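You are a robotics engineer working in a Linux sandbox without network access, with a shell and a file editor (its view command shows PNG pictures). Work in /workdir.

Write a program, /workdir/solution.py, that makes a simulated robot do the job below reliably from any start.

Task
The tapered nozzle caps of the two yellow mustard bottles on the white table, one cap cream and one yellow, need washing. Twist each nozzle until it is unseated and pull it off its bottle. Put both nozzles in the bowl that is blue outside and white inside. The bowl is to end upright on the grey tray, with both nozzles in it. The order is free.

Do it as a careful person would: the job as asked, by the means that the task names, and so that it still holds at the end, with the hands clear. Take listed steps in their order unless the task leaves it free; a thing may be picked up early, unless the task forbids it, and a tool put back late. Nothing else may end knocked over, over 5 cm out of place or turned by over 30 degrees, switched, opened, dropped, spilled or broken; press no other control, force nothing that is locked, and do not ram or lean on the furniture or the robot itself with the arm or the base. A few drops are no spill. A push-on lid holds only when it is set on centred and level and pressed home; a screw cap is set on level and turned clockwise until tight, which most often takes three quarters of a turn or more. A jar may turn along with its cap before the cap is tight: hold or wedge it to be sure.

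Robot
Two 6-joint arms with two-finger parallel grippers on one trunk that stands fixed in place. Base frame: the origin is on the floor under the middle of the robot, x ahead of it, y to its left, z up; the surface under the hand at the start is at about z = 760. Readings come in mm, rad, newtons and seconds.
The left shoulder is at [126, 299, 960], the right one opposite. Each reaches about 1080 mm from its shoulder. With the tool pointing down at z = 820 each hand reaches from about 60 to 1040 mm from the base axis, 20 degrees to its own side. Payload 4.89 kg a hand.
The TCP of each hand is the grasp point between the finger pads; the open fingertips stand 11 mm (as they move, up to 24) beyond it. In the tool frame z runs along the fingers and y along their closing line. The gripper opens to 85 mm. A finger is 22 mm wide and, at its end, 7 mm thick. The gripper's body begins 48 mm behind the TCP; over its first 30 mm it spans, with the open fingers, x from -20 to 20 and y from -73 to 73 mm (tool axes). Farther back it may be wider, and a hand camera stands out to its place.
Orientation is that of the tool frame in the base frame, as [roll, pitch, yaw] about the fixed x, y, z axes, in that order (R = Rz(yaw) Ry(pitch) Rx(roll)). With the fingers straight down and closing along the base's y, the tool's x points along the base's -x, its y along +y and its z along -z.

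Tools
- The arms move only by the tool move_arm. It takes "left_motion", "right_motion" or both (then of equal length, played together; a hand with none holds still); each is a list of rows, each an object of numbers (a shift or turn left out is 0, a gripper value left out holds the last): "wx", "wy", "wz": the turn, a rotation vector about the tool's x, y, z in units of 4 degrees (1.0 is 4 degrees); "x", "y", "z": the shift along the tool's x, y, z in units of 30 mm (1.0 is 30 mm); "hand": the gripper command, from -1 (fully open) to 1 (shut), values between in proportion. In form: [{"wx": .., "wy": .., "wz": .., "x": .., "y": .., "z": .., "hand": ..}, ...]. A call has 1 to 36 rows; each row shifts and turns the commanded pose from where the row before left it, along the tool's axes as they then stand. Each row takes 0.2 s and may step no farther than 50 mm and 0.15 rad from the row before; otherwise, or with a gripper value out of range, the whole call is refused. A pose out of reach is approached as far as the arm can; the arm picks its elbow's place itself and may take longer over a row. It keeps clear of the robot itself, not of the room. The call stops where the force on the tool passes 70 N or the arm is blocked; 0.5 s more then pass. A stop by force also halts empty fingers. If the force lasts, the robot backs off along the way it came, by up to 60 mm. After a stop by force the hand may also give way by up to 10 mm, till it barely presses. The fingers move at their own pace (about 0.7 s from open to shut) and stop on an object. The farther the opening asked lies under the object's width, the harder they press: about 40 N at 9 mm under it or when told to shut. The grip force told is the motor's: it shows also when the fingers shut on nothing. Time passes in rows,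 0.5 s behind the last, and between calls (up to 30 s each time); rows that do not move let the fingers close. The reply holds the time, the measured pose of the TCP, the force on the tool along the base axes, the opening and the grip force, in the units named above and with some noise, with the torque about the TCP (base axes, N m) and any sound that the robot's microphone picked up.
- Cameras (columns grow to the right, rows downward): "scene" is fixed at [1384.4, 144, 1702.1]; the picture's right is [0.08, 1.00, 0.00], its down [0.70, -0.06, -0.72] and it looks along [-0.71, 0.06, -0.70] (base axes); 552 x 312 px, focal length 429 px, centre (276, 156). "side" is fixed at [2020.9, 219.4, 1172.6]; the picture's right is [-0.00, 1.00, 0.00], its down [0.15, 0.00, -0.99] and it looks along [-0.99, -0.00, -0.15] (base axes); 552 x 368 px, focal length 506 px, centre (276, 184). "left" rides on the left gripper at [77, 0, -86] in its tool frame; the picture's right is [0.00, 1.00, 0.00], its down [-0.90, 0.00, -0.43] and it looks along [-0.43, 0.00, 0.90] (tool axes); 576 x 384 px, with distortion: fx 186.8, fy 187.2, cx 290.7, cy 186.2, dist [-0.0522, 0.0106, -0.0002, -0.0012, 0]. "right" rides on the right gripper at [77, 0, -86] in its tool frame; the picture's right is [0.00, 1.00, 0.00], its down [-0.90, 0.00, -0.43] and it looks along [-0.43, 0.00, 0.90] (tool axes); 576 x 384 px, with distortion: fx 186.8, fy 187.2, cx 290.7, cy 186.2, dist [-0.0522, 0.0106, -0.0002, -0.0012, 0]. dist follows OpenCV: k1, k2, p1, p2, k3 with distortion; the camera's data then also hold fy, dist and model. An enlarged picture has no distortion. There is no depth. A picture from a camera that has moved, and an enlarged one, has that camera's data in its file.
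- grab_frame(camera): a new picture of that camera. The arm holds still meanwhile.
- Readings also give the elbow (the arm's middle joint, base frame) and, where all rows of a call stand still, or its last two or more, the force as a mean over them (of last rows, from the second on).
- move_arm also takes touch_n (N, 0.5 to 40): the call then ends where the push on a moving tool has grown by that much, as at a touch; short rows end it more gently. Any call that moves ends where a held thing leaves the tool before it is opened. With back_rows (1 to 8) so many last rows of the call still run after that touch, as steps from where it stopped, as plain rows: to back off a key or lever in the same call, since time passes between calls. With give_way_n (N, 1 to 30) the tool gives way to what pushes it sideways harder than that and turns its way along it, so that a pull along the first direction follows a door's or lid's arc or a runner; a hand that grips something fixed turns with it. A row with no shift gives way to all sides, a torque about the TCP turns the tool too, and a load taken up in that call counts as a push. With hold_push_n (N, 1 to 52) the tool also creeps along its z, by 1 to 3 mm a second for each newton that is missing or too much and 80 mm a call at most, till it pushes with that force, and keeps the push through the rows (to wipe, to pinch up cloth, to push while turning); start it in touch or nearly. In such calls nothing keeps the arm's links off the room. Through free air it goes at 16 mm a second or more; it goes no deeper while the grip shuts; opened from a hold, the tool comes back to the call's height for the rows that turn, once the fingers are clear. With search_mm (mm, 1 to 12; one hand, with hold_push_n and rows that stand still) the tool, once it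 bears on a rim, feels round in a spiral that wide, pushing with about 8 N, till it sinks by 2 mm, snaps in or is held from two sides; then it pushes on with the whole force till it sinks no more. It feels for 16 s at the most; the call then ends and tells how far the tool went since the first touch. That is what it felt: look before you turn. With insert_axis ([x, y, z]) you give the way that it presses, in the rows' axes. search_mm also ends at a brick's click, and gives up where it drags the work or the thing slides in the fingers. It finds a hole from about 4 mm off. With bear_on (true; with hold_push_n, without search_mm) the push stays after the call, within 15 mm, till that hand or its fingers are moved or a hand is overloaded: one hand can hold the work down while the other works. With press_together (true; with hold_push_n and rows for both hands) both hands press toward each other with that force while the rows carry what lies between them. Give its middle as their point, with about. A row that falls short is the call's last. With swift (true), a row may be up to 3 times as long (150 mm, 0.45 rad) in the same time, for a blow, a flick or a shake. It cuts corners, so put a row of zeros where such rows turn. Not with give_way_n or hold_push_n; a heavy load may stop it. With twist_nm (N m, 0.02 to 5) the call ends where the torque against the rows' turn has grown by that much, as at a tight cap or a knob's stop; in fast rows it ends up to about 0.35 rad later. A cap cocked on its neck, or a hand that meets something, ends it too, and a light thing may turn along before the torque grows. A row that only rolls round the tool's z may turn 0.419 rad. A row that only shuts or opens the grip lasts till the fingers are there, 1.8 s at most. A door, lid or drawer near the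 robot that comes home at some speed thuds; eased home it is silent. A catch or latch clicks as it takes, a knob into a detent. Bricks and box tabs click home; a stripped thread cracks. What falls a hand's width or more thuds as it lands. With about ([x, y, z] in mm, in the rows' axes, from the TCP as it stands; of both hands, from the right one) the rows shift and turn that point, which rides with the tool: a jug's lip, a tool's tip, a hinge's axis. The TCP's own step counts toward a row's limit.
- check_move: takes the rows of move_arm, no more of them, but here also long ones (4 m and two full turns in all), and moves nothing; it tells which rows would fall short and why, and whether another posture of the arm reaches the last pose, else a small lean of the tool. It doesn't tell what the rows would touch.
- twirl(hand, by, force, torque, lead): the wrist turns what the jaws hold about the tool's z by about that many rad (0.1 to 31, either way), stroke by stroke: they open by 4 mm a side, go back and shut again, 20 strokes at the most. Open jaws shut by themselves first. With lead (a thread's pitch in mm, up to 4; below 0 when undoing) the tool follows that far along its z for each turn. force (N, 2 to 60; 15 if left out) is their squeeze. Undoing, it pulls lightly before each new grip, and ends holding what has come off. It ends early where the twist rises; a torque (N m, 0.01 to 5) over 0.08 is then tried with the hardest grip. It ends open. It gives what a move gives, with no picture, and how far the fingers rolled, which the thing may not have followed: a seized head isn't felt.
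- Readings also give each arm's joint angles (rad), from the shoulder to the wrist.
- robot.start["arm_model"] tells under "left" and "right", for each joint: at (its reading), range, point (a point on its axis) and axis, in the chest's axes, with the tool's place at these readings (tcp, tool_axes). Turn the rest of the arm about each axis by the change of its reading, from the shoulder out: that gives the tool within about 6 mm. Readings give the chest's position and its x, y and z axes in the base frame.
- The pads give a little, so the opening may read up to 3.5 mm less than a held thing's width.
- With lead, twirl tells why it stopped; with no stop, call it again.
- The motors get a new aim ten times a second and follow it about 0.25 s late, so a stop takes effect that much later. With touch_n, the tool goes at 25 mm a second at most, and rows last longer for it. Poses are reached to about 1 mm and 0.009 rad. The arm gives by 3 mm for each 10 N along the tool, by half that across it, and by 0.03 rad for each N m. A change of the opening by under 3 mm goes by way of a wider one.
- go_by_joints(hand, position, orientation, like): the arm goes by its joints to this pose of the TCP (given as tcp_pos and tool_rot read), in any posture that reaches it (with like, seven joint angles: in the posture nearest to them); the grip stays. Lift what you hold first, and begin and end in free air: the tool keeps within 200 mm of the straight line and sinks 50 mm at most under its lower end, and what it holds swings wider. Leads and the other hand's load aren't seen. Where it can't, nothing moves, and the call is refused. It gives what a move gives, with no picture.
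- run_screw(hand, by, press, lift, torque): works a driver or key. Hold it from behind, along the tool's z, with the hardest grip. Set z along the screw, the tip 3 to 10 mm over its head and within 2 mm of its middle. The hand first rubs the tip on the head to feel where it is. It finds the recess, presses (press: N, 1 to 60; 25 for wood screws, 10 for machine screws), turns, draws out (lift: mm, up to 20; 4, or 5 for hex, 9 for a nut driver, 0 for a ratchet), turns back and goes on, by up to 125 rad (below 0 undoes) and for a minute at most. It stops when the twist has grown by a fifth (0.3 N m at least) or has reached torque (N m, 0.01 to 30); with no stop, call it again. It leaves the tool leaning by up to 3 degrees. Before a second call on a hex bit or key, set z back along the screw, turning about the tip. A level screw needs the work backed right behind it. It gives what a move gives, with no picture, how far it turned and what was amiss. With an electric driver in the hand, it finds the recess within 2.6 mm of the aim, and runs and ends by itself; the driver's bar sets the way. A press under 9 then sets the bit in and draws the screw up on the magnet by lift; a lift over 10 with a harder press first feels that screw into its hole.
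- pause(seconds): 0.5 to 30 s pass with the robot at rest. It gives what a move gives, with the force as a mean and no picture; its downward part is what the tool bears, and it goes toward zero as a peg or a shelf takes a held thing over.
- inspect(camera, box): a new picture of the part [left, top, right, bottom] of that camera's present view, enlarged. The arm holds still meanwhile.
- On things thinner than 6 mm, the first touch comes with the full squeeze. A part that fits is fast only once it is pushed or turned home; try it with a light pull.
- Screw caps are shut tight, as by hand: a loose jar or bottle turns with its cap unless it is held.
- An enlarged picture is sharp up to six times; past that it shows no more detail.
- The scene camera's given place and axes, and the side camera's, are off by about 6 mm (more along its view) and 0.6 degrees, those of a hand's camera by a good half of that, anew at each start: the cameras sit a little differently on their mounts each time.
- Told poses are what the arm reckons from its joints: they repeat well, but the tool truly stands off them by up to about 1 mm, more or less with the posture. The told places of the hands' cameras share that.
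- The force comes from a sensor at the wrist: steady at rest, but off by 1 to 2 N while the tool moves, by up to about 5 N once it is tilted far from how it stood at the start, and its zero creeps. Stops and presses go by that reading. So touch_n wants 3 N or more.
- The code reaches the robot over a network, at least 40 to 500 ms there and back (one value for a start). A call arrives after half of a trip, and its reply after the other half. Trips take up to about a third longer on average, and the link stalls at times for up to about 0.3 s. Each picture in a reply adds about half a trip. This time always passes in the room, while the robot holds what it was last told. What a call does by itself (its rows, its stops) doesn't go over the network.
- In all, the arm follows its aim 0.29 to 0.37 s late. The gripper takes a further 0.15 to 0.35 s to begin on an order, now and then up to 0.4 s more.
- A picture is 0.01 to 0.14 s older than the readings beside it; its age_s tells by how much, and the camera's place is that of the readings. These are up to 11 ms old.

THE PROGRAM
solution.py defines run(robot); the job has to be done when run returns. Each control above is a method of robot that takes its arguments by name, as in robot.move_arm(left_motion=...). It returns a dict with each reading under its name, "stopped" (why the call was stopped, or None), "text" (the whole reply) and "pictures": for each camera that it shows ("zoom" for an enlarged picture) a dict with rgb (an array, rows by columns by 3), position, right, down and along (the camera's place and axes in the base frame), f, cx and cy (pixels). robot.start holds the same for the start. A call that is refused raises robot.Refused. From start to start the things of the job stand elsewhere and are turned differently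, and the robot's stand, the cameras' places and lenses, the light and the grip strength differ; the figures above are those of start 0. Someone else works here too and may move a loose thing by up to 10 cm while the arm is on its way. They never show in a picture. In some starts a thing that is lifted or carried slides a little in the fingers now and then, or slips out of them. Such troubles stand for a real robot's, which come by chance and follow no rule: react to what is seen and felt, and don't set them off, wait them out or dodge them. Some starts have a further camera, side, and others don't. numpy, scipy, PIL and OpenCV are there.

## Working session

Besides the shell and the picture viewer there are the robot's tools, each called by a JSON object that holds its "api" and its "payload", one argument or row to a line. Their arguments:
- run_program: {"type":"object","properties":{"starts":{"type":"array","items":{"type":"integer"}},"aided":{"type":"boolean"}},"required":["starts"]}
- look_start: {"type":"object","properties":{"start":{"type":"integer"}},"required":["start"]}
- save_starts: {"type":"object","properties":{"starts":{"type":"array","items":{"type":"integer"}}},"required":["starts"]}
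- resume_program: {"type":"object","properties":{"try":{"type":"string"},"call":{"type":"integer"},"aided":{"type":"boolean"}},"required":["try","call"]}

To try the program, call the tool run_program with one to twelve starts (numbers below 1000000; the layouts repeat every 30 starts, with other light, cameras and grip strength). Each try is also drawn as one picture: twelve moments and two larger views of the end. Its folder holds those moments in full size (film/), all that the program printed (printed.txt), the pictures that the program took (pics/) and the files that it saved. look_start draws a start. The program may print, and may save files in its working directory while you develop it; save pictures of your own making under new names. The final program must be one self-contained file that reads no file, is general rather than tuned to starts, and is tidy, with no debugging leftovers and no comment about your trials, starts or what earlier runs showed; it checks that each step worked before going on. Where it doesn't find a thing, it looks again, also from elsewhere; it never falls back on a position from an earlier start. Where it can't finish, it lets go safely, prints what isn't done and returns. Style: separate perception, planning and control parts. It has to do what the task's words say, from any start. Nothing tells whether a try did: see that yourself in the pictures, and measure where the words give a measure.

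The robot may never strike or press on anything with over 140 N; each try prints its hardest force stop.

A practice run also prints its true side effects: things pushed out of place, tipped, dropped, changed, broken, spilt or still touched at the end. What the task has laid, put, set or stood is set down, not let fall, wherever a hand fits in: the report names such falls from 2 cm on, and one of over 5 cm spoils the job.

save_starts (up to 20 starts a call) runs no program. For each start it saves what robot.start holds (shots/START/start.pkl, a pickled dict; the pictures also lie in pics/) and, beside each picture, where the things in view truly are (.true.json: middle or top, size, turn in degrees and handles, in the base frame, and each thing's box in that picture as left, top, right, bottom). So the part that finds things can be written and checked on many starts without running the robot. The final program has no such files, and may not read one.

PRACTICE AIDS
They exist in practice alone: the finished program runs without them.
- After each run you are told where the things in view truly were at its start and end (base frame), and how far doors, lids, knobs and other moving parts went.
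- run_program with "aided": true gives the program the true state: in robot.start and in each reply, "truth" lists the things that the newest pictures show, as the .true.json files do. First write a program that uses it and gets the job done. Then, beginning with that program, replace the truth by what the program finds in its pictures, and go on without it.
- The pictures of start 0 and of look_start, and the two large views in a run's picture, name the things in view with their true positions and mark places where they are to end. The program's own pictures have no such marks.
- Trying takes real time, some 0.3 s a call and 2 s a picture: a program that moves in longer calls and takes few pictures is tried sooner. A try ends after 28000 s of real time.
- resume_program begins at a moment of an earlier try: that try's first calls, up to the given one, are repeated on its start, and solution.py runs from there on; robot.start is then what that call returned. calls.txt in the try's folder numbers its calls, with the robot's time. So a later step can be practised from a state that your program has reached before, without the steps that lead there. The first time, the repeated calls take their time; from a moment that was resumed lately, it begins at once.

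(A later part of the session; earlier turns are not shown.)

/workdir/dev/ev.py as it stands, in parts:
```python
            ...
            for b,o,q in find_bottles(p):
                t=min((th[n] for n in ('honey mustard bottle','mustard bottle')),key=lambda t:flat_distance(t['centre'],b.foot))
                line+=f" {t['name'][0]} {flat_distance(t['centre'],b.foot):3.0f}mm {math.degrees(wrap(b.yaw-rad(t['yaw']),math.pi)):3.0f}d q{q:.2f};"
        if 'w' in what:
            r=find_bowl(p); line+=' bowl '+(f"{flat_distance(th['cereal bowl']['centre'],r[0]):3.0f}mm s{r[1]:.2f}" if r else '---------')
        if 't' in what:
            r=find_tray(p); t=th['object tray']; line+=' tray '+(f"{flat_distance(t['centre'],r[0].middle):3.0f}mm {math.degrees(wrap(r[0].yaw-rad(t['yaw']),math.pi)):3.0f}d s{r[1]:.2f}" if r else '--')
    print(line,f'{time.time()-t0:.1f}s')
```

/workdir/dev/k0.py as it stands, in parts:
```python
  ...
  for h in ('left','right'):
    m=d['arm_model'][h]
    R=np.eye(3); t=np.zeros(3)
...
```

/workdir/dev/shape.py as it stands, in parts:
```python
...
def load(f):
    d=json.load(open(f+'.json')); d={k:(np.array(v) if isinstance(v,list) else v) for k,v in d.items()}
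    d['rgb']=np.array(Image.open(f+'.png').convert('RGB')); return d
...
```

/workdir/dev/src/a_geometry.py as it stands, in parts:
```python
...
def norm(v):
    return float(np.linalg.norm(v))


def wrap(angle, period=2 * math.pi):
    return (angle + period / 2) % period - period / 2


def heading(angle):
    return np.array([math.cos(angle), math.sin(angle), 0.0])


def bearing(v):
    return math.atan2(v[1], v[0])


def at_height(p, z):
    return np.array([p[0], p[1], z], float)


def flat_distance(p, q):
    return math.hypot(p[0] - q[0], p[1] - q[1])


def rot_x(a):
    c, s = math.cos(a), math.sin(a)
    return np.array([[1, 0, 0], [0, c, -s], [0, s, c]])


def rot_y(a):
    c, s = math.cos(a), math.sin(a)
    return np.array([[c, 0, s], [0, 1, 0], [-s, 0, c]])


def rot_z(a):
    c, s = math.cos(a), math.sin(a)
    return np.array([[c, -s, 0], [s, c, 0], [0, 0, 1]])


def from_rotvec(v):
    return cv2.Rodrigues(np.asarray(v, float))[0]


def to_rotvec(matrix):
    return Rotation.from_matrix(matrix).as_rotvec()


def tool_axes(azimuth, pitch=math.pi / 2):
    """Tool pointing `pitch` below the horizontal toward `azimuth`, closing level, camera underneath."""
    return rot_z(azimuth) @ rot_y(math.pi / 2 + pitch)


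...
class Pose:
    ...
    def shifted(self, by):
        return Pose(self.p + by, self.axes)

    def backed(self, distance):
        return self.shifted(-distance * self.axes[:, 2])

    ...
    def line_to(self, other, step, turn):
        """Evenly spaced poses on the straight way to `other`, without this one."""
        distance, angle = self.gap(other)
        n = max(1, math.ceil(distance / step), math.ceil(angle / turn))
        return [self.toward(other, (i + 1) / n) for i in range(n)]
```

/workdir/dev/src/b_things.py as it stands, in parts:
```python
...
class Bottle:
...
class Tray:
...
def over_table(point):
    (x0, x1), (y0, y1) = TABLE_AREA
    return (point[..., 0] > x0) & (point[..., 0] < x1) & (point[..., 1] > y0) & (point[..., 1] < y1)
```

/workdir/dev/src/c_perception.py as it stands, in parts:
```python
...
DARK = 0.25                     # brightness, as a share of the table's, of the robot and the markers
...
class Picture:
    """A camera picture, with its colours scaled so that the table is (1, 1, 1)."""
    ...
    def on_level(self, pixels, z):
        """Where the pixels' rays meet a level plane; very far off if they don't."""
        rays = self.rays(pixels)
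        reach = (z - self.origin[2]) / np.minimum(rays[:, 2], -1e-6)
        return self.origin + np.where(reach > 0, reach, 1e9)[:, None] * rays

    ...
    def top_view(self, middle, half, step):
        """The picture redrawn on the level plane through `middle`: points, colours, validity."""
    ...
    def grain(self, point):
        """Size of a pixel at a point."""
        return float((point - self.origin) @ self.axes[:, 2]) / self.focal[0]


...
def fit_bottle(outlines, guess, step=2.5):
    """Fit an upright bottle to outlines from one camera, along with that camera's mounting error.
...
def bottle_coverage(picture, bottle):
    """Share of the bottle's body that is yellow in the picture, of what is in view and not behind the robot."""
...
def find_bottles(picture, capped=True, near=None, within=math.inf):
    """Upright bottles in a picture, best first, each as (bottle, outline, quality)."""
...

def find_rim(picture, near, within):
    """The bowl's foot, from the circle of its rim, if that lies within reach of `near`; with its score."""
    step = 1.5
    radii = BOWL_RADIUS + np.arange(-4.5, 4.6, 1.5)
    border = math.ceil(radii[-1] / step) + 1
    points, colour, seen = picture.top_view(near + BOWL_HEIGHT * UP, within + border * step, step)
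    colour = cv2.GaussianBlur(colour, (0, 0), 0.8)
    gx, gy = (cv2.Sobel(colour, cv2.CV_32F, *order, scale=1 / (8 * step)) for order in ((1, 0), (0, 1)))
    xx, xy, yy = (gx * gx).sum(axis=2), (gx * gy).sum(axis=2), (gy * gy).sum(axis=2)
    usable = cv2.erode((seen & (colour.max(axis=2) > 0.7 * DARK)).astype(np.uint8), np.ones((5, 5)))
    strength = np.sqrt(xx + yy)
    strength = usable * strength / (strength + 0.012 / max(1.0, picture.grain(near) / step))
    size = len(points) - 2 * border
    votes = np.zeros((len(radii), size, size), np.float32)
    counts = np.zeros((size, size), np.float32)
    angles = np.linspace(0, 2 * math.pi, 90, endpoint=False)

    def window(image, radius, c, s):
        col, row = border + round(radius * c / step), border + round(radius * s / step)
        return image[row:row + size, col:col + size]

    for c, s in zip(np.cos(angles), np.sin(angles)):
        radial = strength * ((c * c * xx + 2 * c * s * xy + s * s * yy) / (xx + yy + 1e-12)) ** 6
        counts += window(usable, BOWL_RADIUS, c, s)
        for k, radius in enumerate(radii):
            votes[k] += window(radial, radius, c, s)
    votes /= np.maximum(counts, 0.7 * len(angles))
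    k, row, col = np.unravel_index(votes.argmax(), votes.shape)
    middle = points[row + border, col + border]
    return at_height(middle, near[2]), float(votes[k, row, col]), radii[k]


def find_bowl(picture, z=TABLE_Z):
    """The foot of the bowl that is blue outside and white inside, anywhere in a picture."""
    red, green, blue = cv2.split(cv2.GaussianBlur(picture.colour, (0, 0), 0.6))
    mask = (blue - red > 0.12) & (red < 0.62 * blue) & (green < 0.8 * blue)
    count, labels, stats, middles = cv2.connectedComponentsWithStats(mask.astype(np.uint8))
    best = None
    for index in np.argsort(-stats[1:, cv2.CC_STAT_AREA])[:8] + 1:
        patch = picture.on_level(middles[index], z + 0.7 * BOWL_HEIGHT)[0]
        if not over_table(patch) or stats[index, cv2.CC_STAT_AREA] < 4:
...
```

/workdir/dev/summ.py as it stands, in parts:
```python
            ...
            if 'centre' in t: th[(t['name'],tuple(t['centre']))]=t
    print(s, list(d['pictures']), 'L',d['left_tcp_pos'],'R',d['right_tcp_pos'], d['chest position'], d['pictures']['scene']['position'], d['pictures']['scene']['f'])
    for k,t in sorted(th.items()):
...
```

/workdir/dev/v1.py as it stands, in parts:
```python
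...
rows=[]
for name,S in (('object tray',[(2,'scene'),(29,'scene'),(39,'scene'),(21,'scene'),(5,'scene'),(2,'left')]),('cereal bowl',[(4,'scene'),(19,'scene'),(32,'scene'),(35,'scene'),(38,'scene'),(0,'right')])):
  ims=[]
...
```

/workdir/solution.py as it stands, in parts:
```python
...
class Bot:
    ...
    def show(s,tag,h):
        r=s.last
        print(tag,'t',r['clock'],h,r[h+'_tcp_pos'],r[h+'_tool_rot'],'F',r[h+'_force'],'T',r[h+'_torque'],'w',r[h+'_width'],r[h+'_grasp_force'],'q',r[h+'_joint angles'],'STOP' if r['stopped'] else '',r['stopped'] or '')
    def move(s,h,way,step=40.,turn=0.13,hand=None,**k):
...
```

View /workdir/dev/t.png

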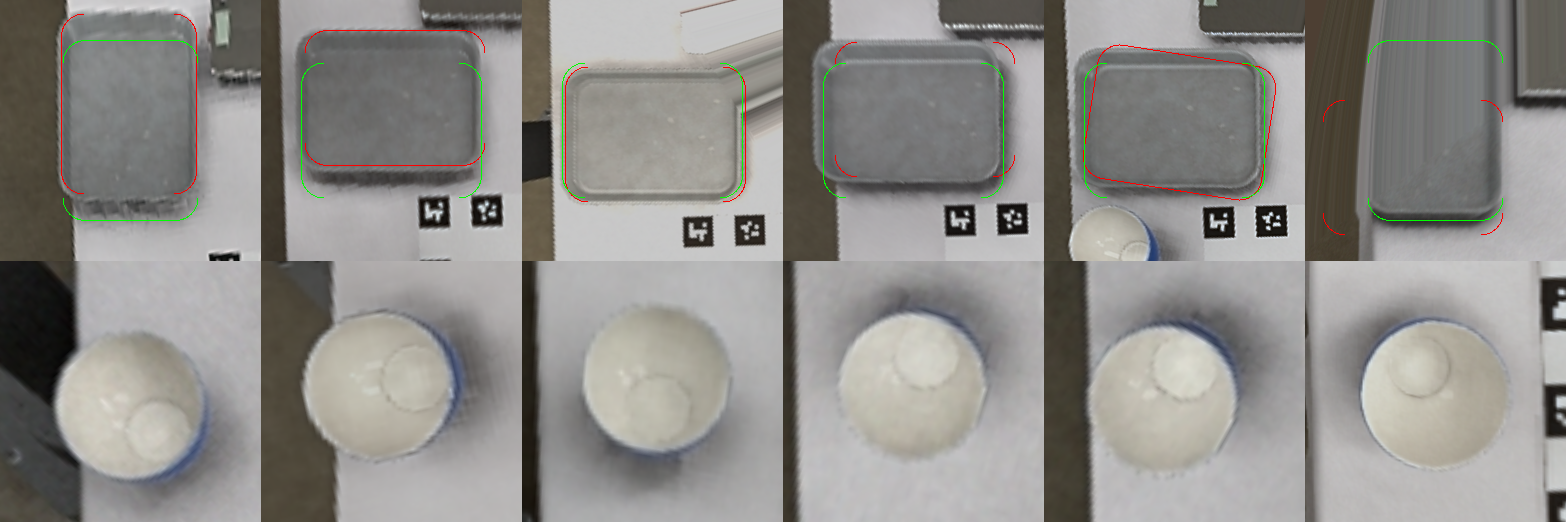

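```bash
cd /workdir; python3 - <<'E'
import re
f='dev/src/c_perception.py'; s=open(f).read()
i=s.index('def find_rim'); s=s[:i]+'''def find_rim(picture, near, within):
    """The bowl's foot, from the circle of its rim, within reach of `near`; with a score up to 1."""
    step = 1.5
    radii = BOWL_RADIUS + np.arange(-4.5, 4.6, 1.5)
    border = math.ceil(radii[-1] / step) + 1
    points, colour, seen = picture.top_view(near + BOWL_HEIGHT * UP, within + border * step, step)
    colour = cv2.GaussianBlur(colour, (0, 0), 0.8)
    gx, gy = (cv2.Sobel(colour, cv2.CV_32F, *order, scale=1 / (8 * step)) for order in ((1, 0), (0, 1)))
    xx, xy, yy = (gx * gx).sum(axis=2), (gx * gy).sum(axis=2), (gy * gy).sum(axis=2)
    usable = cv2.erode((seen & (colour.max(axis=2) > 0.7 * DARK)).astype(np.uint8), np.ones((5, 5)))
    strength = np.sqrt(xx + yy)
    strength = usable * strength / (strength + 0.012 / max(1.0, picture.grain(near) / step))
    size = len(points) - 2 * border
    votes = np.zeros((len(radii), size, size), np.float32)
    counts = np.zeros((size, size), np.float32)
    angles = np.linspace(0, 2 * math.pi, 90, endpoint=False)

    def window(image, radius, c, s):
        col, row = border + round(radius * c / step), border + round(radius * s / step)
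        return image[row:row + size, col:col + size]

    for c, s in zip(np.cos(angles), np.sin(angles)):
        radial = strength * ((c * c * xx + 2 * c * s * xy + s * s * yy) / (xx + yy + 1e-12)) ** 6
        counts += window(usable, BOWL_RADIUS, c, s)
        for k, radius in enumerate(radii):
            votes[k] += window(radial, radius, c, s)
    votes /= np.maximum(counts, 0.7 * len(angles))
    k, row, col = np.unravel_index(votes.argmax(), votes.shape)
    return at_height(points[row + border, col + border], near[2]), float(votes[k, row, col])


def bowl_near(picture, near, within):
    """The foot of an upright bowl, white inside, within reach of `near`; or None."""
    foot, score = find_rim(picture, near, within)
    _, inside, seen = picture.top_view(foot + BOWL_HEIGHT * UP, 48, 4)
    inside = inside[seen & (inside.max(axis=2) > DARK)]
    if score > 0.48 and len(inside) > 150 and np.mean(inside.min(axis=1) > 0.42) > 0.5:
        return foot
    return None


def find_bowl(picture):
    """The foot of the bowl that is blue outside and white inside, anywhere in a picture; or None."""
    red, green, blue = cv2.split(cv2.GaussianBlur(picture.colour, (0, 0), 0.6))
    mask = (blue - red > 0.05) & (red < 0.88 * blue) & (blue - green > 0.8 * (green - red))
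    count, _, stats, middles = cv2.connectedComponentsWithStats(mask.astype(np.uint8))
    patches = picture.on_level(middles, TABLE_Z + 0.8 * BOWL_HEIGHT)
    order = [i for i in np.argsort(-stats[:, cv2.CC_STAT_AREA]) if i > 0 and over_table(patches[i])]
    for index in order[:12]:
        foot = bowl_near(picture, at_height(patches[index], TABLE_Z), 100)
        if foot is not None and flat_distance(foot, patches[index]) < 105:
            return foot
    return None


def match_tray(picture, near, within, step, yaws, white_from, bowl):
    """The best place for a grey rounded rectangle with white round it, and its score."""
    border = math.ceil(250 / step)
    points, colour, seen = picture.top_view(at_height(near, TABLE_Z + TRAY_RIM), within + border * step, step)
    if bowl is not None:
        for height in (20, BOWL_HEIGHT):
            share = (picture.origin[2] - bowl[2] - height) / (picture.origin[2] - points[0, 0, 2])
            crossing = picture.origin + share * (points - picture.origin)
            seen &= np.linalg.norm((crossing - bowl)[..., :2], axis=2) > BOWL_RADIUS + 10
    level, tint = colour.mean(axis=2), np.ptp(colour, axis=2)
    grey = (seen & (level > 0.33) & (level < white_from) & (tint < 0.16 * level)).astype(np.float32)
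    white = (seen & (level >= white_from) & (tint < 0.2)).astype(np.float32)
    floor = (seen & (level > 0.2) & (tint > 0.2 * level)).astype(np.float32)
    offsets = points[:2 * border + 1, :2 * border + 1] - points[border, border]
    matches = []
    for yaw in yaws:
        inset = Tray(np.zeros(3), yaw).inset(offsets)
        inner, ring = (inset > 0).astype(np.float32), ((inset < 0) & (inset > -35)).astype(np.float32)
        score = (cv2.matchTemplate(grey - white - floor, inner / inner.sum(), cv2.TM_CCORR)
                 + cv2.matchTemplate(white - grey, 0.5 * ring / ring.sum(), cv2.TM_CCORR))
        score[~over_table(points[border:-border, border:-border])] = -1
        row, col = np.unravel_index(score.argmax(), score.shape)
        matches.append((float(score[row, col]), Tray(at_height(points[row + border, col + border], TABLE_Z), yaw)))
    return max(matches, key=lambda match: match[0])


def find_tray(picture, near=None, within=None, bowl=None):
    """The grey tray, anywhere or within reach of `near`, with the bowl possibly in front; or None."""
    if near is None:
        (x0, x1), (y0, y1) = TABLE_AREA
        near, within = np.array([(x0 + x1) / 2, (y0 + y1) / 2, TABLE_Z]), (y1 - y0) / 2
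    matches = []
    for white_from in (0.7, 0.78, 0.88):
        _, rough = match_tray(picture, near, within, 10.0, np.radians(np.arange(0, 180, 7.5)), white_from, bowl)
        yaws = rough.yaw + np.radians(np.arange(-6, 6.1, 1.5))
        matches.append(match_tray(picture, rough.middle, 24, 3.0, yaws, white_from, bowl))
    score, tray = max(matches, key=lambda match: match[0])
    return tray if score > (0.7 if bowl is None else 0.5) else None
'''
open(f,'w').write(s)
f='dev/ev.py'; s=open(f).read()
s=s.replace('''(f"{flat_distance(th['cereal bowl']['centre'],r[0]):3.0f}mm s{r[1]:.2f}" if r else '---------')''','''(f"{flat_distance(th['cereal bowl']['centre'],r):3.0f}" if r is not None else '---')''')
s=s.replace('''(f"{flat_distance(t['centre'],r[0].middle):3.0f}mm {math.degrees(wrap(r[0].yaw-rad(t['yaw']),math.pi)):3.0f}d s{r[1]:.2f}" if r else '--')''','''(f"{flat_distance(t['centre'],r.middle):3.0f} {math.degrees(wrap(r.yaw-rad(t['yaw']),math.pi)):3.0f}d" if r else '--------')''')
open(f,'w').write(s)
E
export OMP_NUM_THREADS=1 OPENBLAS_NUM_THREADS=1; python3 dev/ev.py wt scene,right,left,side 0 40
python3 - <<'E'
import pickle
for f in ('a_geometry','b_things','c_perception'): exec(open(f'/workdir/dev/src/{f}.py').read())
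p=Picture(pickle.load(open('/workdir/shots/6/start.pkl','rb'))['pictures']['scene'])
print(p.on_level(np.array([[41,179],[346,97],[38,143],[192,101]]),798).round())
E
```

```text
 0 |sc bowl   6 tray  14   0d |ri bowl   3 tray   8   0d |le bowl   5 tray  18   0d |si bowl   9 tray  74   3d 1.1s
 1 |sc bowl  16 tray  37   0d |ri bowl --- tray   5   0d |le bowl   2 tray  35   0d |si bowl   2 tray   6   0d 1.1s
 2 |sc bowl  24 tray  39   0d |ri bowl --- tray  15   0d |le bowl   5 tray -------- |si bowl  21 tray  72   0d 1.1s
 3 |sc bowl  14 tray  24  -2d |ri bowl   8 tray  18   2d |le bowl   0 tray  15  -2d |si bowl  15 tray  47  -2d 1.1s
 4 |sc bowl  13 tray  35   0d |ri bowl   2 tray  18   0d |le bowl   1 tray  32   0d |si bowl  47 tray  25   0d 1.2s
 5 |sc bowl  17 tray  10   0d |ri bowl --- tray  19   0d |le bowl   3 tray -------- |si bowl   6 tray  10   0d 1.1s
 6 |sc bowl  14 tray  21   0d |ri bowl --- tray   9   0d |le bowl   7 tray -------- |si bowl  19 tray  11   0d 1.1s
 7 |sc bowl  13 tray  26   0d |ri bowl --- tray   9   0d |le bowl   5 tray  33   0d |si bowl  11 tray   5   0d 1.2s
 8 |sc bowl  18 tray  36   0d |ri bowl   5 tray  10   0d |le bowl   2 tray  32   0d |si bowl  36 tray  44   0d 1.1s
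 9 |sc bowl  12 tray  28   0d |ri bowl   3 tray  11   0d |le bowl   7 tray  40   0d |si bowl  15 tray  49  -5d 1.1s
10 |sc bowl  21 tray  13   0d |ri bowl   1 tray   5   0d |le bowl   4 tray   9   0d |si bowl  16 tray  70   0d 1.1s
11 |sc bowl  18 tray  38  -1d |ri bowl   8 tray   8  -1d |le bowl   5 tray  23  -1d |si bowl   8 tray   4   0d 1.1s
12 |sc bowl  15 tray  15   0d |ri bowl   8 tray  14   0d |le bowl --- tray  15   0d |si bowl   6 tray  61   0d 1.1s
13 |sc bowl  19 tray  10   0d |ri bowl   3 tray   8   0d |le bowl   6 tray  27   0d |si bowl   4 tray  40   0d 1.1s
14 |sc bowl  13 tray  28   0d |ri bowl   6 tray   4   0d |le bowl   6 tray  11   0d |si bowl  14 tray  44   0d 1.1s
15 |sc bowl  23 tray  12   0d |ri bowl --- tray  11   0d |le bowl --- tray -------- |si bowl  27 tray  85   0d 1.1s
16 |sc bowl  13 tray  26   0d |ri bowl   1 tray   9   0d |le bowl   2 tray  51   0d |si bowl   7 tray  32   0d 1.1s
17 |sc bowl  17 tray  14   0d |ri bowl --- tray  12   0d |le bowl   4 tray  34   0d |si bowl  24 tray  52   0d 1.1s
18 |sc bowl  13 tray  36   0d |ri bowl --- tray  13   0d |le bowl   3 tray  30   0d |si bowl  64 tray 112   0d 1.1s
19 |sc bowl  14 tray   9   0d |ri bowl   4 tray  22   0d |le bowl   9 tray -------- |si bowl   3 tray   2   0d 1.1s
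20 |sc bowl   6 tray  22   0d |ri bowl  12 tray   9   0d |le bowl   2 tray  35   0d |si bowl   6 tray  50   0d 1.1s
21 |sc bowl  19 tray  23   1d |ri bowl   6 tray  15   0d |le bowl   1 tray 113   0d |si bowl   9 tray  67   0d 1.1s
22 |sc bowl   2 tray  28   0d |ri bowl   3 tray  11   0d |le bowl   4 tray -------- |si bowl  30 tray  87   0d 1.1s
23 |sc bowl   2 tray  12   0d |ri bowl   7 tray  13   0d |le bowl   5 tray  10   0d |si bowl  66 tray 124  10d 1.1s
24 |sc bowl  27 tray  48   4d |ri bowl   2 tray   8   0d |le bowl   7 tray -------- |si bowl  19 tray  10   0d 1.1s
25 |sc bowl   7 tray   7   0d |ri bowl   5 tray  11   0d |le bowl   3 tray  51   0d |si bowl   7 tray   6   0d 1.2s
26 |sc bowl  13 tray  14   0d |ri bowl   5 tray   9   0d |le bowl   2 tray  11   0d |si bowl  10 tray  15   0d 1.2s
27 |sc bowl  32 tray   8   3d |ri bowl   3 tray   9   3d |le bowl   2 tray   9   0d |si bowl  11 tray  46  -2d 1.2s
28 |sc bowl  14 tray  16   0d |ri bowl   8 tray  10   0d |le bowl   3 tray  40   0d |si bowl  14 tray  64   0d 1.2s
29 |sc bowl  37 tray  55   0d |ri bowl  10 tray  11   0d |le bowl   7 tray  38   0d |si bowl  11 tray  11   0d 1.2s
30 |sc bowl   4 tray  30   0d |ri bowl   3 tray  10   0d |le bowl   2 tray   8   0d |si bowl  12 tray  59   3d 1.2s
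31 |sc bowl  13 tray  19   0d |ri bowl   5 tray   1   0d |le bowl   4 tray -------- |si bowl   0 tray   5   0d 1.2s
32 |sc bowl  14 tray  19   0d |ri bowl --- tray  14   0d |le bowl   8 tray -------- |si bowl   4 tray  68   0d 1.1s
33 |sc bowl  15 tray  17   2d |ri bowl   5 tray  11  -2d |le bowl   6 tray  21  -2d |si bowl   8 tray  58   2d 1.2s
34 |sc bowl   8 tray  14   0d |ri bowl   8 tray  15   6d |le bowl  10 tray -------- |si bowl  21 tray  57   8d 1.2s
35 |sc bowl   4 tray   7   0d |ri bowl   5 tray  11   0d |le bowl  10 tray  17   0d |si bowl   8 tray   4   0d 1.1s
36 |sc bowl  11 tray  14   0d |ri bowl   5 tray  14   0d |le bowl  11 tray  49   0d |si bowl   7 tray   6   0d 1.1s
37 |sc bowl  12 tray  14   0d |ri bowl   8 tray  11   0d |le bowl   7 tray  52   0d |si bowl   5 tray   4   0d 1.2s
38 |sc bowl  13 tray   9   0d |ri bowl   4 tray   5   0d |le bowl   7 tray  42   0d |si bowl  18 tray  87   0d 1.2s
39 |sc bowl  16 tray   6   0d |ri bowl   2 tray   4   0d |le bowl   6 tray  40 -83d |si bowl   2 tray  10   0d 1.2s
[[ 194. -527.  798.]
 [ 173.  564.  798.]
 [ -18. -531.  798.]
 [ -70.   11.  798.]]
```

```bash
cd /workdir; cat > dev/src/d_planning.py <<'E'


# ======================================================================================
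# Planning: arm kinematics, clearances, and the choice of grasps and paths
# ======================================================================================

HOLDER, TWISTER = "left", "right"
OTHER = {"left": "right", "right": "left"}

UPPER_ARM, FOREARM, WRIST_OFFSET, WRIST_LINK, WRIST_TO_TCP = 425.0, 392.0, 134.0, 100.0, 242.0
TOOL_AT_ZERO = np.array([[-1.0, 0, 0], [0, 0, 1], [0, 1, 0]])
CAMERA_IN_TOOL = np.array([77.0, 0.0, -86.0])
FULL_OPENING = 85.0
LEAST_ELBOW_BEND = 0.25
STAND_FRONT, STAND_TOP = 200.0, 800.0
MARGIN = 14.0

HOLD_HEIGHT, HOLD_SHORT, HOLD_PITCH = 95.0, 8.0, rad(30)    # the grip on a bottle's body
BOTTLE_LIFT = 12.0
CAP_GRIP = 22.5                 # TCP above the collar's lower edge, with the fingertips level with that edge
CAP_HOVER = 60.0
RIM_LEAN = rad(15)              # the slope of the bowl's wall at its rim
BOWL_LIFT = 42.0


class Arm:
    """Kinematics of one arm, elbow up. The left arm is the mirror image of the right."""

    def __init__(self, side, start):
        model = start["arm_model"][side]
        self.mirror = np.diag([1.0, 1.0 if side == "right" else -1.0, 1.0])
        self.base = np.array(start["chest position"]) + model["point"][0]
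        self.low, self.high = np.delete(np.array(model["range"]), 2, axis=0).T + [[0.06], [-0.06]]
        self.low[2] = LEAST_ELBOW_BEND

    def _chain(self, q):
        """Elbow and first wrist point in the arm's plane, wrist centre, the plane's axes and the tool's."""
        plane = self.mirror @ rot_z(q[0])
        wrist_tilt = rot_y(q[1] + q[2] - q[3])
        elbow = self.base + plane @ rot_y(q[1])[:, 2] * UPPER_ARM
        forearm_end = elbow + plane @ rot_y(q[1] + q[2])[:, 2] * FOREARM
        wrist = forearm_end + plane @ (wrist_tilt[:, 0] * WRIST_LINK + [0, WRIST_OFFSET, 0])
        return elbow, forearm_end, wrist, plane, plane @ wrist_tilt @ rot_x(-q[4]) @ rot_y(q[5]) @ TOOL_AT_ZERO @ self.mirror

    def pose(self, q):
        _, _, wrist, _, axes = self._chain(q)
        return Pose(wrist + WRIST_TO_TCP * axes[:, 2], axes)

    def joints(self, pose):
        """Joint angles that reach a pose well inside their ranges, or None."""
        wrist = self.mirror @ (pose.p - WRIST_TO_TCP * pose.axes[:, 2] - self.base)
        radius = math.hypot(wrist[0], wrist[1])
        if radius < WRIST_OFFSET + 60:
            return None
        q1 = bearing(wrist) - math.asin(WRIST_OFFSET / radius)
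        wrist, axes = rot_z(-q1) @ wrist, rot_z(-q1) @ self.mirror @ pose.axes @ self.mirror
        q5 = math.acos(np.clip(axes[1, 2], -1, 1))
        tilt = math.atan2(-axes[0, 2], -axes[2, 2])
        out, up = wrist[0] - WRIST_LINK * math.cos(tilt), wrist[2] + WRIST_LINK * math.sin(tilt)
        bend = (out ** 2 + up ** 2 - UPPER_ARM ** 2 - FOREARM ** 2) / (2 * UPPER_ARM * FOREARM)
        if abs(bend) > 1:
            return None
        q3 = math.acos(bend)
        q2 = math.atan2(out, up) - math.atan2(FOREARM * math.sin(q3), UPPER_ARM + FOREARM * bend)
        roll = (rot_y(tilt) @ rot_x(-q5)).T @ axes @ TOOL_AT_ZERO.T
        q = np.array([q1, q2, q3, q2 + q3 - tilt, q5, math.atan2(roll[0, 2], roll[0, 0])])
        return q if (q > self.low).all() and (q < self.high).all() else None

    def facing(self, point):
        """Azimuth of a downward tool at a point, with the wrist roll at its middle."""
        offset = point - self.base
        swing = math.asin(min(1.0, WRIST_OFFSET / math.hypot(offset[0], offset[1])))
        return bearing(offset) - self.mirror[1, 1] * swing

    def spheres(self, q, opening):
        """Spheres (x, y, z, radius) that cover the hand with the wrist, the forearm, and the arm's root."""
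        elbow, forearm_end, wrist, plane, axes = self._chain(q)
        half, inward = opening / 2, plane[:, 1]
        finger = np.array([[0, half + 4, 8, 12], [0, half + 5, -12, 14], [0, half + 9, -36, 19], [0, 36 + half / 3, -62, 24]])
        hand = np.vstack([finger, finger * [1, -1, 1, 1],
                          [[0, 0, -84, 36], [82, 0, -96, 21], [52, 0, -114, 14], [-42, 0, -102, 28]],
                          [[0, 0, -back, 44] for back in (122, 160, 200, 242, 275)]])
        hand[:, :3] = wrist + (hand[:, :3] + WRIST_TO_TCP * UP) @ axes.T

        def link(start, end, count, radius):
            return np.column_stack([np.linspace(start, end, count), np.full(count, radius)])

        corner = forearm_end + WRIST_OFFSET * inward
        behind = corner + 0.3 * (corner - wrist)
        hand = np.vstack([hand, link(wrist, behind, 4, 46.0)[1:]])
        forearm = np.vstack([link(forearm_end + 100 * inward, forearm_end - 20 * inward, 4, 48.0),
                             link(forearm_end, elbow, 9, 50.0), link(elbow, elbow + 150 * inward, 4, 66.0)])
        shoulder = self.base + 138 * inward
        root = np.vstack([link(elbow + 138 * inward, shoulder, 9, 56.0), link(shoulder + 15 * inward, self.base, 4, 70.0),
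                          link(self.base + 20 * UP, self.base - 120 * UP, 3, 74.0)])
        return hand, forearm, root


def sphere_gap(some, others):
    distances = np.linalg.norm(some[:, None, :3] - others[None, :, :3], axis=2)
    return float((distances - some[:, None, 3] - others[None, :, 3]).min())


def bottle_spheres(bottle):
    body = [[*(bottle.foot + side * heading(bottle.yaw) + height * UP), 30.0]
            for side in (-18, 18) for height in (10, 45, 80, 115)]
    return np.array(body + [[*(bottle.foot + 160 * UP), 25.0]])


def bowl_spheres(foot):
    rim = [[*(foot + 55 * heading(angle) + 55 * UP), 24.0] for angle in np.arange(12) * math.pi / 6]
    return np.array(rim + [[*(foot + 28 * UP), 42.0]])


@dataclass(frozen=True, eq=False)
class Layout:
    """Where the things are believed to be."""
    bottles: tuple = ()
    bowl: np.ndarray = None
    tray: Tray = None

    def with_bottle(self, index, bottle):
        return replace(self, bottles=self.bottles[:index] + (bottle,) + self.bottles[index + 1:])

    def clearance(self, spheres, table=True):
        """Least distance from spheres to the things, and to the table and the robot's stand."""
        def to_prism(outside, top):
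            above = z - top
            return np.minimum(np.maximum(outside, above), 0) + np.hypot(np.maximum(outside, 0), np.maximum(above, 0))

        points, z = spheres[:, :3], spheres[:, 2]
        gaps = [z - TABLE_Z, to_prism(points[:, 0] - STAND_FRONT, STAND_TOP)] if table else [np.full(len(z), 1e3)]
        for bottle in filter(None, self.bottles):
            local = (points - bottle.foot) @ rot_z(bottle.yaw)
            body = np.hypot(np.maximum(np.abs(local[:, 0]) - 20, 0), local[:, 1]) - 28
            gaps.append(to_prism(body, bottle.foot[2] + 142))
            gaps.append(to_prism(np.hypot(local[:, 0], local[:, 1]) - 18, bottle.foot[2] + (188 if bottle.capped else 162)))
        if self.bowl is not None:
            gaps.append(to_prism(np.linalg.norm((points - self.bowl)[:, :2], axis=1) - 76, self.bowl[2] + BOWL_HEIGHT))
        if self.tray is not None:
            gaps.append(to_prism(-self.tray.inset(points), TABLE_Z + TRAY_RIM))
        return float((np.min(gaps, axis=0) - spheres[:, 3]).min())


@dataclass(frozen=True)
class HoldStyle:
    """How the holding hand comes at a bottle."""
    azimuth: float              # of the bottle's width, seen from the end that the hand comes from
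    skew: float                 # the hand's turn off that direction, for bottles at the edge of reach
    back: float                 # how far behind the grip the approach begins
    swing: float                # its further turn at that beginning

    def poses(self, bottle):
        """Where the approach begins, and the grip."""
        azimuth = self.azimuth + wrap(bottle.yaw - self.azimuth, math.pi) + self.skew
        grip = Pose(bottle.foot + HOLD_HEIGHT * UP - HOLD_SHORT * heading(azimuth), tool_axes(azimuth, HOLD_PITCH))
        azimuth += self.swing
        ready = Pose(grip.p + 135 * UP - self.back * heading(azimuth), tool_axes(azimuth, HOLD_PITCH))
        return ready, grip


def carried(pose, start, end, turn):
    """Where a hand gets to when the point `start` of its load goes to `end`, turning about the vertical."""
    return Pose(end + rot_z(turn) @ (pose.p - start), rot_z(turn) @ pose.axes)


def carry_path(pose, stations, turn, lift, step=22.0):
    """Poses that carry a load, lifted, through stations; with the load's place and turn at each."""
    lengths = np.cumsum([0] + [flat_distance(a, b) for a, b in zip(stations, stations[1:])]) + 1e-6 * np.arange(len(stations))
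    count = max(1, math.ceil(lengths[-1] / step), math.ceil(abs(turn) / 0.08))
    path = []
    for share in np.linspace(0, 1, count + 1):
        place = np.array([np.interp(share * lengths[-1], lengths, [s[k] for s in stations]) for k in (0, 1)] + [stations[0][2] + lift])
        path.append((carried(pose, stations[0], place, share * turn), place, share * turn))
    return path


def detours(start, end):
    """The straight way between two places, then ways that bend to either side."""
    yield [start, end]
    if flat_distance(start, end) > 80:
        across = heading(bearing(end - start) + math.pi / 2)
        for offset in (90, -90, 180, -180):
            bend = (start + end) / 2 + offset * across
            if bend[0] > min(start[0], end[0]) - 10:
                yield [start, bend, end]


class Planner:
    """Chooses reachable poses and clear paths, given the arms' joint angles and the layout."""

    def __init__(self, start, joints_of, opening_of):
        self.arms = {side: Arm(side, start) for side in OTHER}
        self.joints_of, self.opening_of = joints_of, opening_of

    def body(self, side, q=None):
        return np.vstack(self.arms[side].spheres(self.joints_of(side) if q is None else q, self.opening_of(side)))

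    def clearance(self, side, q, layout, other=None, opening=FULL_OPENING):
        """Room round an arm: to the layout, to its own root, and to the spheres `other`."""
        hand, forearm, root = self.arms[side].spheres(q, opening)
        gap = min(layout.clearance(np.vstack([hand, forearm])), sphere_gap(hand, root), sphere_gap(hand[:14], forearm[4:]))
        return gap if other is None else min(gap, sphere_gap(np.vstack([hand, forearm, root]), other) - 8)

    def passable(self, side, poses, layout, other=None, opening=FULL_OPENING, margin=MARGIN):
        """Whether the arm can go through these nearby poses in turn, without a change of posture."""
        angles = [self.arms[side].joints(pose) for pose in poses]
        if any(q is None for q in angles) or any(np.abs(a - b).max() > 0.8 for a, b in zip(angles, angles[1:])):
            return False
        return all(self.clearance(side, q, layout, other, opening) > margin for q in angles)

    def _raised(self, side, q, by):
        arm = self.arms[side]
        pose = arm.pose(q)
        inward = -heading(bearing(pose.p - arm.base))
        options = (arm.joints(pose.shifted(by * UP + pull * inward)) for pull in (0, 30, 60, 100, 150))
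        return next((raised for raised in options if raised is not None), q) if by else q

    def routes(self, side, goal, layout, step=38.0):
        """Clear paths through free air to a pose, as lists of poses; the simplest first."""
        arm, other, opening = self.arms[side], self.body(OTHER[side]), self.opening_of(side)
        first, last = self.joints_of(side), arm.joints(goal)
        if last is None:
            return
        ends = [self.clearance(side, q, layout, other, opening) for q in (first, last)]
        if ends[1] < 4:
            return
        margin = min(MARGIN + 6, min(ends) - 2)
        rest = arm.joints(self.rest(side))
        for via_rest in (False, True):
            for rise, drop in ((0, 0), (60, 0), (0, 60), (70, 70), (140, 0), (0, 140), (150, 150), (240, 240)):
                knots = [first, self._raised(side, first, rise)] + [rest] * via_rest + [self._raised(side, last, drop), last]
                angles = []
                for a, b in zip(knots, knots[1:]):
                    probe = [arm.pose(q) for q in np.linspace(a, b, 7)]
                    distance, angle = np.max([p.gap(n) for p, n in zip(probe, probe[1:])], axis=0) * 6
                    angles += list(np.linspace(a, b, math.ceil(max(distance / step, angle / 0.13) - 1e-6) + 1)[1:])
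                if all(self.clearance(side, q, layout, other, opening) > margin for q in angles):
                    yield [arm.pose(q) for q in angles[:-1]] + [goal]

    def rest(self, side):
        """A pose high up and out of the other arm's way."""
        arm = self.arms[side]
        place = arm.base + arm.mirror @ [430, -130 if side == HOLDER else 20, 170]
        return Pose(place, tool_axes(arm.facing(place)))

    def viewpoints(self, side, target, azimuth, elevation, distance):
        """Poses that put a target in the clear part of the hand's picture, from ever more different sides."""
        axes_at = lambda angle: tool_axes(angle, min(math.pi / 2, elevation + rad(6)))
        for turn in np.radians([0, 30, -30, 60, -60, 90, -90, 130, -130, 180]):
            sight = math.cos(elevation) * heading(azimuth + turn) - math.sin(elevation) * UP
            pose = Pose(target - distance * sight - axes_at(azimuth + turn) @ CAMERA_IN_TOOL, axes_at(azimuth + turn))
            q = self.arms[side].joints(pose)
            if q is not None and q[2] > 0.4:
                yield pose

    # ---- bottles

    def holds(self, layout, index):
        """Ways for the holding hand to take a bottle by its body, the squarest first."""
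        bottle, others = layout.bottles[index], layout.with_bottle(index, None)
        ends = sorted((bottle.yaw, bottle.yaw + math.pi), key=lambda end: abs(wrap(end + rad(75))))
        for size in (0, 5, 10, 15, 20, 25):
            for end in ends:
                outward = math.copysign(1, wrap(bearing(bottle.foot - self.arms[HOLDER].base) - end))
                for back, swing in ((60, 0), (60, 12), (30, 12), (30, 24)):
                    style = HoldStyle(end, outward * rad(size), back, outward * rad(swing))
                    ready, grip = style.poses(bottle)
                    if self.passable(HOLDER, [ready] + ready.line_to(grip, 25, 0.1), others):
                        yield style
                        break

    def twist_pose(self, foot, roll, above=0.0):
        """The twisting hand over a bottle's cap, with its last joint at `roll`."""
        place = at_height(foot, TABLE_Z + CAP_SEAT + CAP_GRIP + above)
        return Pose(place, tool_axes(self.arms[TWISTER].facing(place) - roll))

    def can_twist_at(self, foot, holder_q, layout):
        """Whether the twisting hand can work on a bottle here, clear of the holding arm."""
        hand, forearm, root = self.arms[HOLDER].spheres(holder_q, BOTTLE_THICKNESS)
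        holder = np.vstack([hand[13:], forearm, root])
        for above in (CAP_HOVER, 0.0):
            q = self.arms[TWISTER].joints(self.twist_pose(foot, 0.0, above))
            if q is None or q[2] < 0.55 or self.clearance(TWISTER, q, layout) < MARGIN:
                return False
            own_hand, own_forearm, own_root = self.arms[TWISTER].spheres(q, FULL_OPENING)
            if sphere_gap(np.vstack([own_hand[13:], own_forearm, own_root]), holder) < 45:
                return False
        return True

    def bottle_carry(self, grip, bottle, place, turn, others):
        """Poses that carry a held bottle low over the table to a place, or None."""
        for stations in detours(bottle.foot, place):
            path = carry_path(grip, stations, turn, BOTTLE_LIFT)
            loads = (bottle_spheres(Bottle(foot, bottle.yaw + angle)) for _, foot, angle in path)
            margin = min(25.0, others.clearance(bottle_spheres(bottle), False) - 2,
                         others.clearance(bottle_spheres(Bottle(place, bottle.yaw + turn)), False) - 2)
            poses = [pose for pose, _, _ in path]
            if all(others.clearance(load, False) > margin for load in loads) and \
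                    self.passable(HOLDER, poses, others, opening=BOTTLE_THICKNESS):
                return poses
        return None

    def to_bench(self, grip, bottle, others):
        """Ways to bring a held bottle to where both hands can work on it: (place, turn, poses), best first.

        With no poses, it can stay where it is.
        """
        holder = self.arms[HOLDER]
        if self.can_twist_at(bottle.foot, holder.joints(grip), others):
            yield bottle.foot, 0.0, []
        azimuth = bearing(grip.axes[:, 2])
        turns = [0.0] + [wrap(rad(wanted) - azimuth) for wanted in (-150, -120, -90, -60, -30, 0)]
        places = [np.array([x, y, TABLE_Z]) for x in range(560, 860, 30) for y in range(-150, 400, 30)]
        options = [(flat_distance(place, bottle.foot) + 80 * abs(turn) + 0.5 * max(0, 640 - place[0])
                    + 40 * abs(wrap(azimuth + turn + math.pi / 2)), n, place, turn)
                   for n, (place, turn) in enumerate((p, t) for p in places for t in turns)]
        for _, _, place, turn in sorted(options):
            if flat_distance(place, self.arms[TWISTER].base) > 870:
                continue
            there = carried(grip, bottle.foot, place, turn)
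            if others.clearance(bottle_spheres(Bottle(place, bottle.yaw + turn)), False) > 45 and \
                    self.passable(HOLDER, [there], others, margin=25) and \
                    self.can_twist_at(place, holder.joints(there), others):
                poses = self.bottle_carry(grip, bottle, place, turn, others)
                if poses:
                    yield place, turn, poses

    def withdrawal(self, grip, others):
        """Poses that take the open holding hand up and away from a bottle, or None."""
        azimuth = bearing(grip.axes[:, 2])
        outward = math.copysign(1, wrap(bearing(grip.p - self.arms[HOLDER].base) - azimuth))
        for back, swing in ((60, 0), (60, 12), (30, 12), (30, 24)):
            turned = azimuth + outward * rad(swing)
            poses = grip.line_to(Pose(grip.p + 135 * UP - back * heading(turned), tool_axes(turned, HOLD_PITCH)), 15, 0.1)
            if self.passable(HOLDER, poses, others, margin=6):
                return poses
        return None

    def to_home(self, grip, bottle, home, net_turn, others):
        """Ways to bring a held bottle back to where it stood: (place, turn, poses), the most exact first.

        `net_turn` is how far the bottle has been turned since it stood there.
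        """
        inward = heading(bearing(self.arms[HOLDER].base - home.foot))
        options = [(abs(slant) + 0.8 * short, slant, short) for slant in range(-20, 21, 4) for short in (0, 10, 20, 28)]
        for _, slant, short in sorted(options):
            place, turn = home.foot + short * inward, rad(slant) - net_turn
            there = carried(grip, bottle.foot, place, turn)
            if self.passable(HOLDER, [there], others, margin=8) and self.withdrawal(there, others):
                poses = self.bottle_carry(grip, bottle, place, turn, others)
                if poses:
                    yield place, turn, poses

    # ---- bowl

    @staticmethod
    def rim_grip(foot, angle, flip):
        """One finger inside the bowl and one outside, leaning like its wall, on the side toward `angle`."""
        lean = from_rotvec(RIM_LEAN * heading(angle + math.pi / 2))
        place = foot + (BOWL_RADIUS - 1) * heading(angle) + (BOWL_HEIGHT - 1) * UP
        return Pose(place, lean @ tool_axes(angle + flip * math.pi / 2))

    def bowl_carries(self, side, grip, foot, places, layout):
        """Ways to carry the bowl, held by `grip`, to one of the places: (place, turn, poses)."""
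        others = replace(layout, bowl=None)
        for place in places:
            for turn in np.radians([0, 25, -25, 50, -50, 80, -80]):
                there = carried(grip, foot, place, turn)
                if not self.passable(side, [there, there.backed(70)], others, opening=55):
                    continue
                for stations in detours(foot, place):
                    path = carry_path(grip, stations, turn, BOWL_LIFT)
                    bottles = replace(others, tray=None)
                    margin = min(30.0, bottles.clearance(bowl_spheres(foot), False) - 3)
                    poses = [pose for pose, _, _ in path]
                    if all(bottles.clearance(bowl_spheres(p), False) > margin for _, p, _ in path) and \
                            self.passable(side, poses, others, opening=10):
                        yield place, turn, poses
                        break

    def tray_places(self, side, tray):
        """Places on the tray for the bowl: its middle, then nearer to an arm."""
        toward = heading(bearing(self.arms[side].base - tray.middle))
        places = [tray.middle + step * toward + TRAY_FLOOR * UP for step in (0, 25, 50)]
        return [place for place in places if tray.inset(place) > BOWL_RADIUS + 22]

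    def bowl_grips(self, layout):
        """Ways to take the bowl and bring it to the tray, or else half way: (side, angle, flip, relay)."""
        foot, others = layout.bowl, replace(layout, bowl=None)
        for relay in (False, True):
            for side in (TWISTER, HOLDER):
                options = []
                for angle in np.radians(np.arange(0, 360, 20)):
                    for flip in (1, -1):
                        grip = self.rim_grip(foot, angle, flip)
                        angles = [self.arms[side].joints(pose) for pose in (grip, grip.backed(75))]
                        if all(q is not None and q[2] > 0.45 for q in angles):
                            room = min(self.clearance(side, q, replace(others, tray=None), opening=55) for q in angles)
                            if room > MARGIN:
                                cost = 0.5 * abs(angles[0][5]) + 2 * max(0, 1 - angles[1][2]) - min(room, 40) / 10
                                options.append((cost, angle, flip))
                for _, angle, flip in sorted(options):
                    places = self.relay_places(layout) if relay else self.tray_places(side, layout.tray)
                    if next(self.bowl_carries(side, self.rim_grip(foot, angle, flip), foot, places, layout), None):
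                        yield side, angle, flip, relay

    @staticmethod
    def relay_places(layout):
        """Free places on the table nearer to the tray, where one hand can leave the bowl for the other."""
        places = [layout.bowl + share * at_height(layout.tray.middle - layout.bowl, 0) for share in (0.6, 0.5, 0.4, 0.3)]
        return [place for place in places if replace(layout, bowl=None).clearance(bowl_spheres(place), False) > 20]
E
cat > dev/src/e_control.py <<'E'


# ======================================================================================
# Control: the robot's calls
# ======================================================================================

ROWS_PER_CALL = 36
MM_PER_UNIT, RAD_PER_UNIT = 30.0, rad(4)
ROW_SHIFT, ROW_TURN, ROW_ROLL = 48.0, 0.148, 0.41


class Setback(Exception):
    """A step did not work out as planned; it may be tried again after a new look."""


class Hands:
    """Moves the hands through poses in the base frame, and takes pictures."""

    def __init__(self, robot):
        self.robot = robot
        self.state = robot.start
        self.aim = {side: self.pose(side) for side in OTHER}

    def _call(self, tool, **arguments):
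        reply = getattr(self.robot, tool)(**arguments)
        if "left_tcp_pos" in reply:
            self.state = reply
        return reply

    def pose(self, side):
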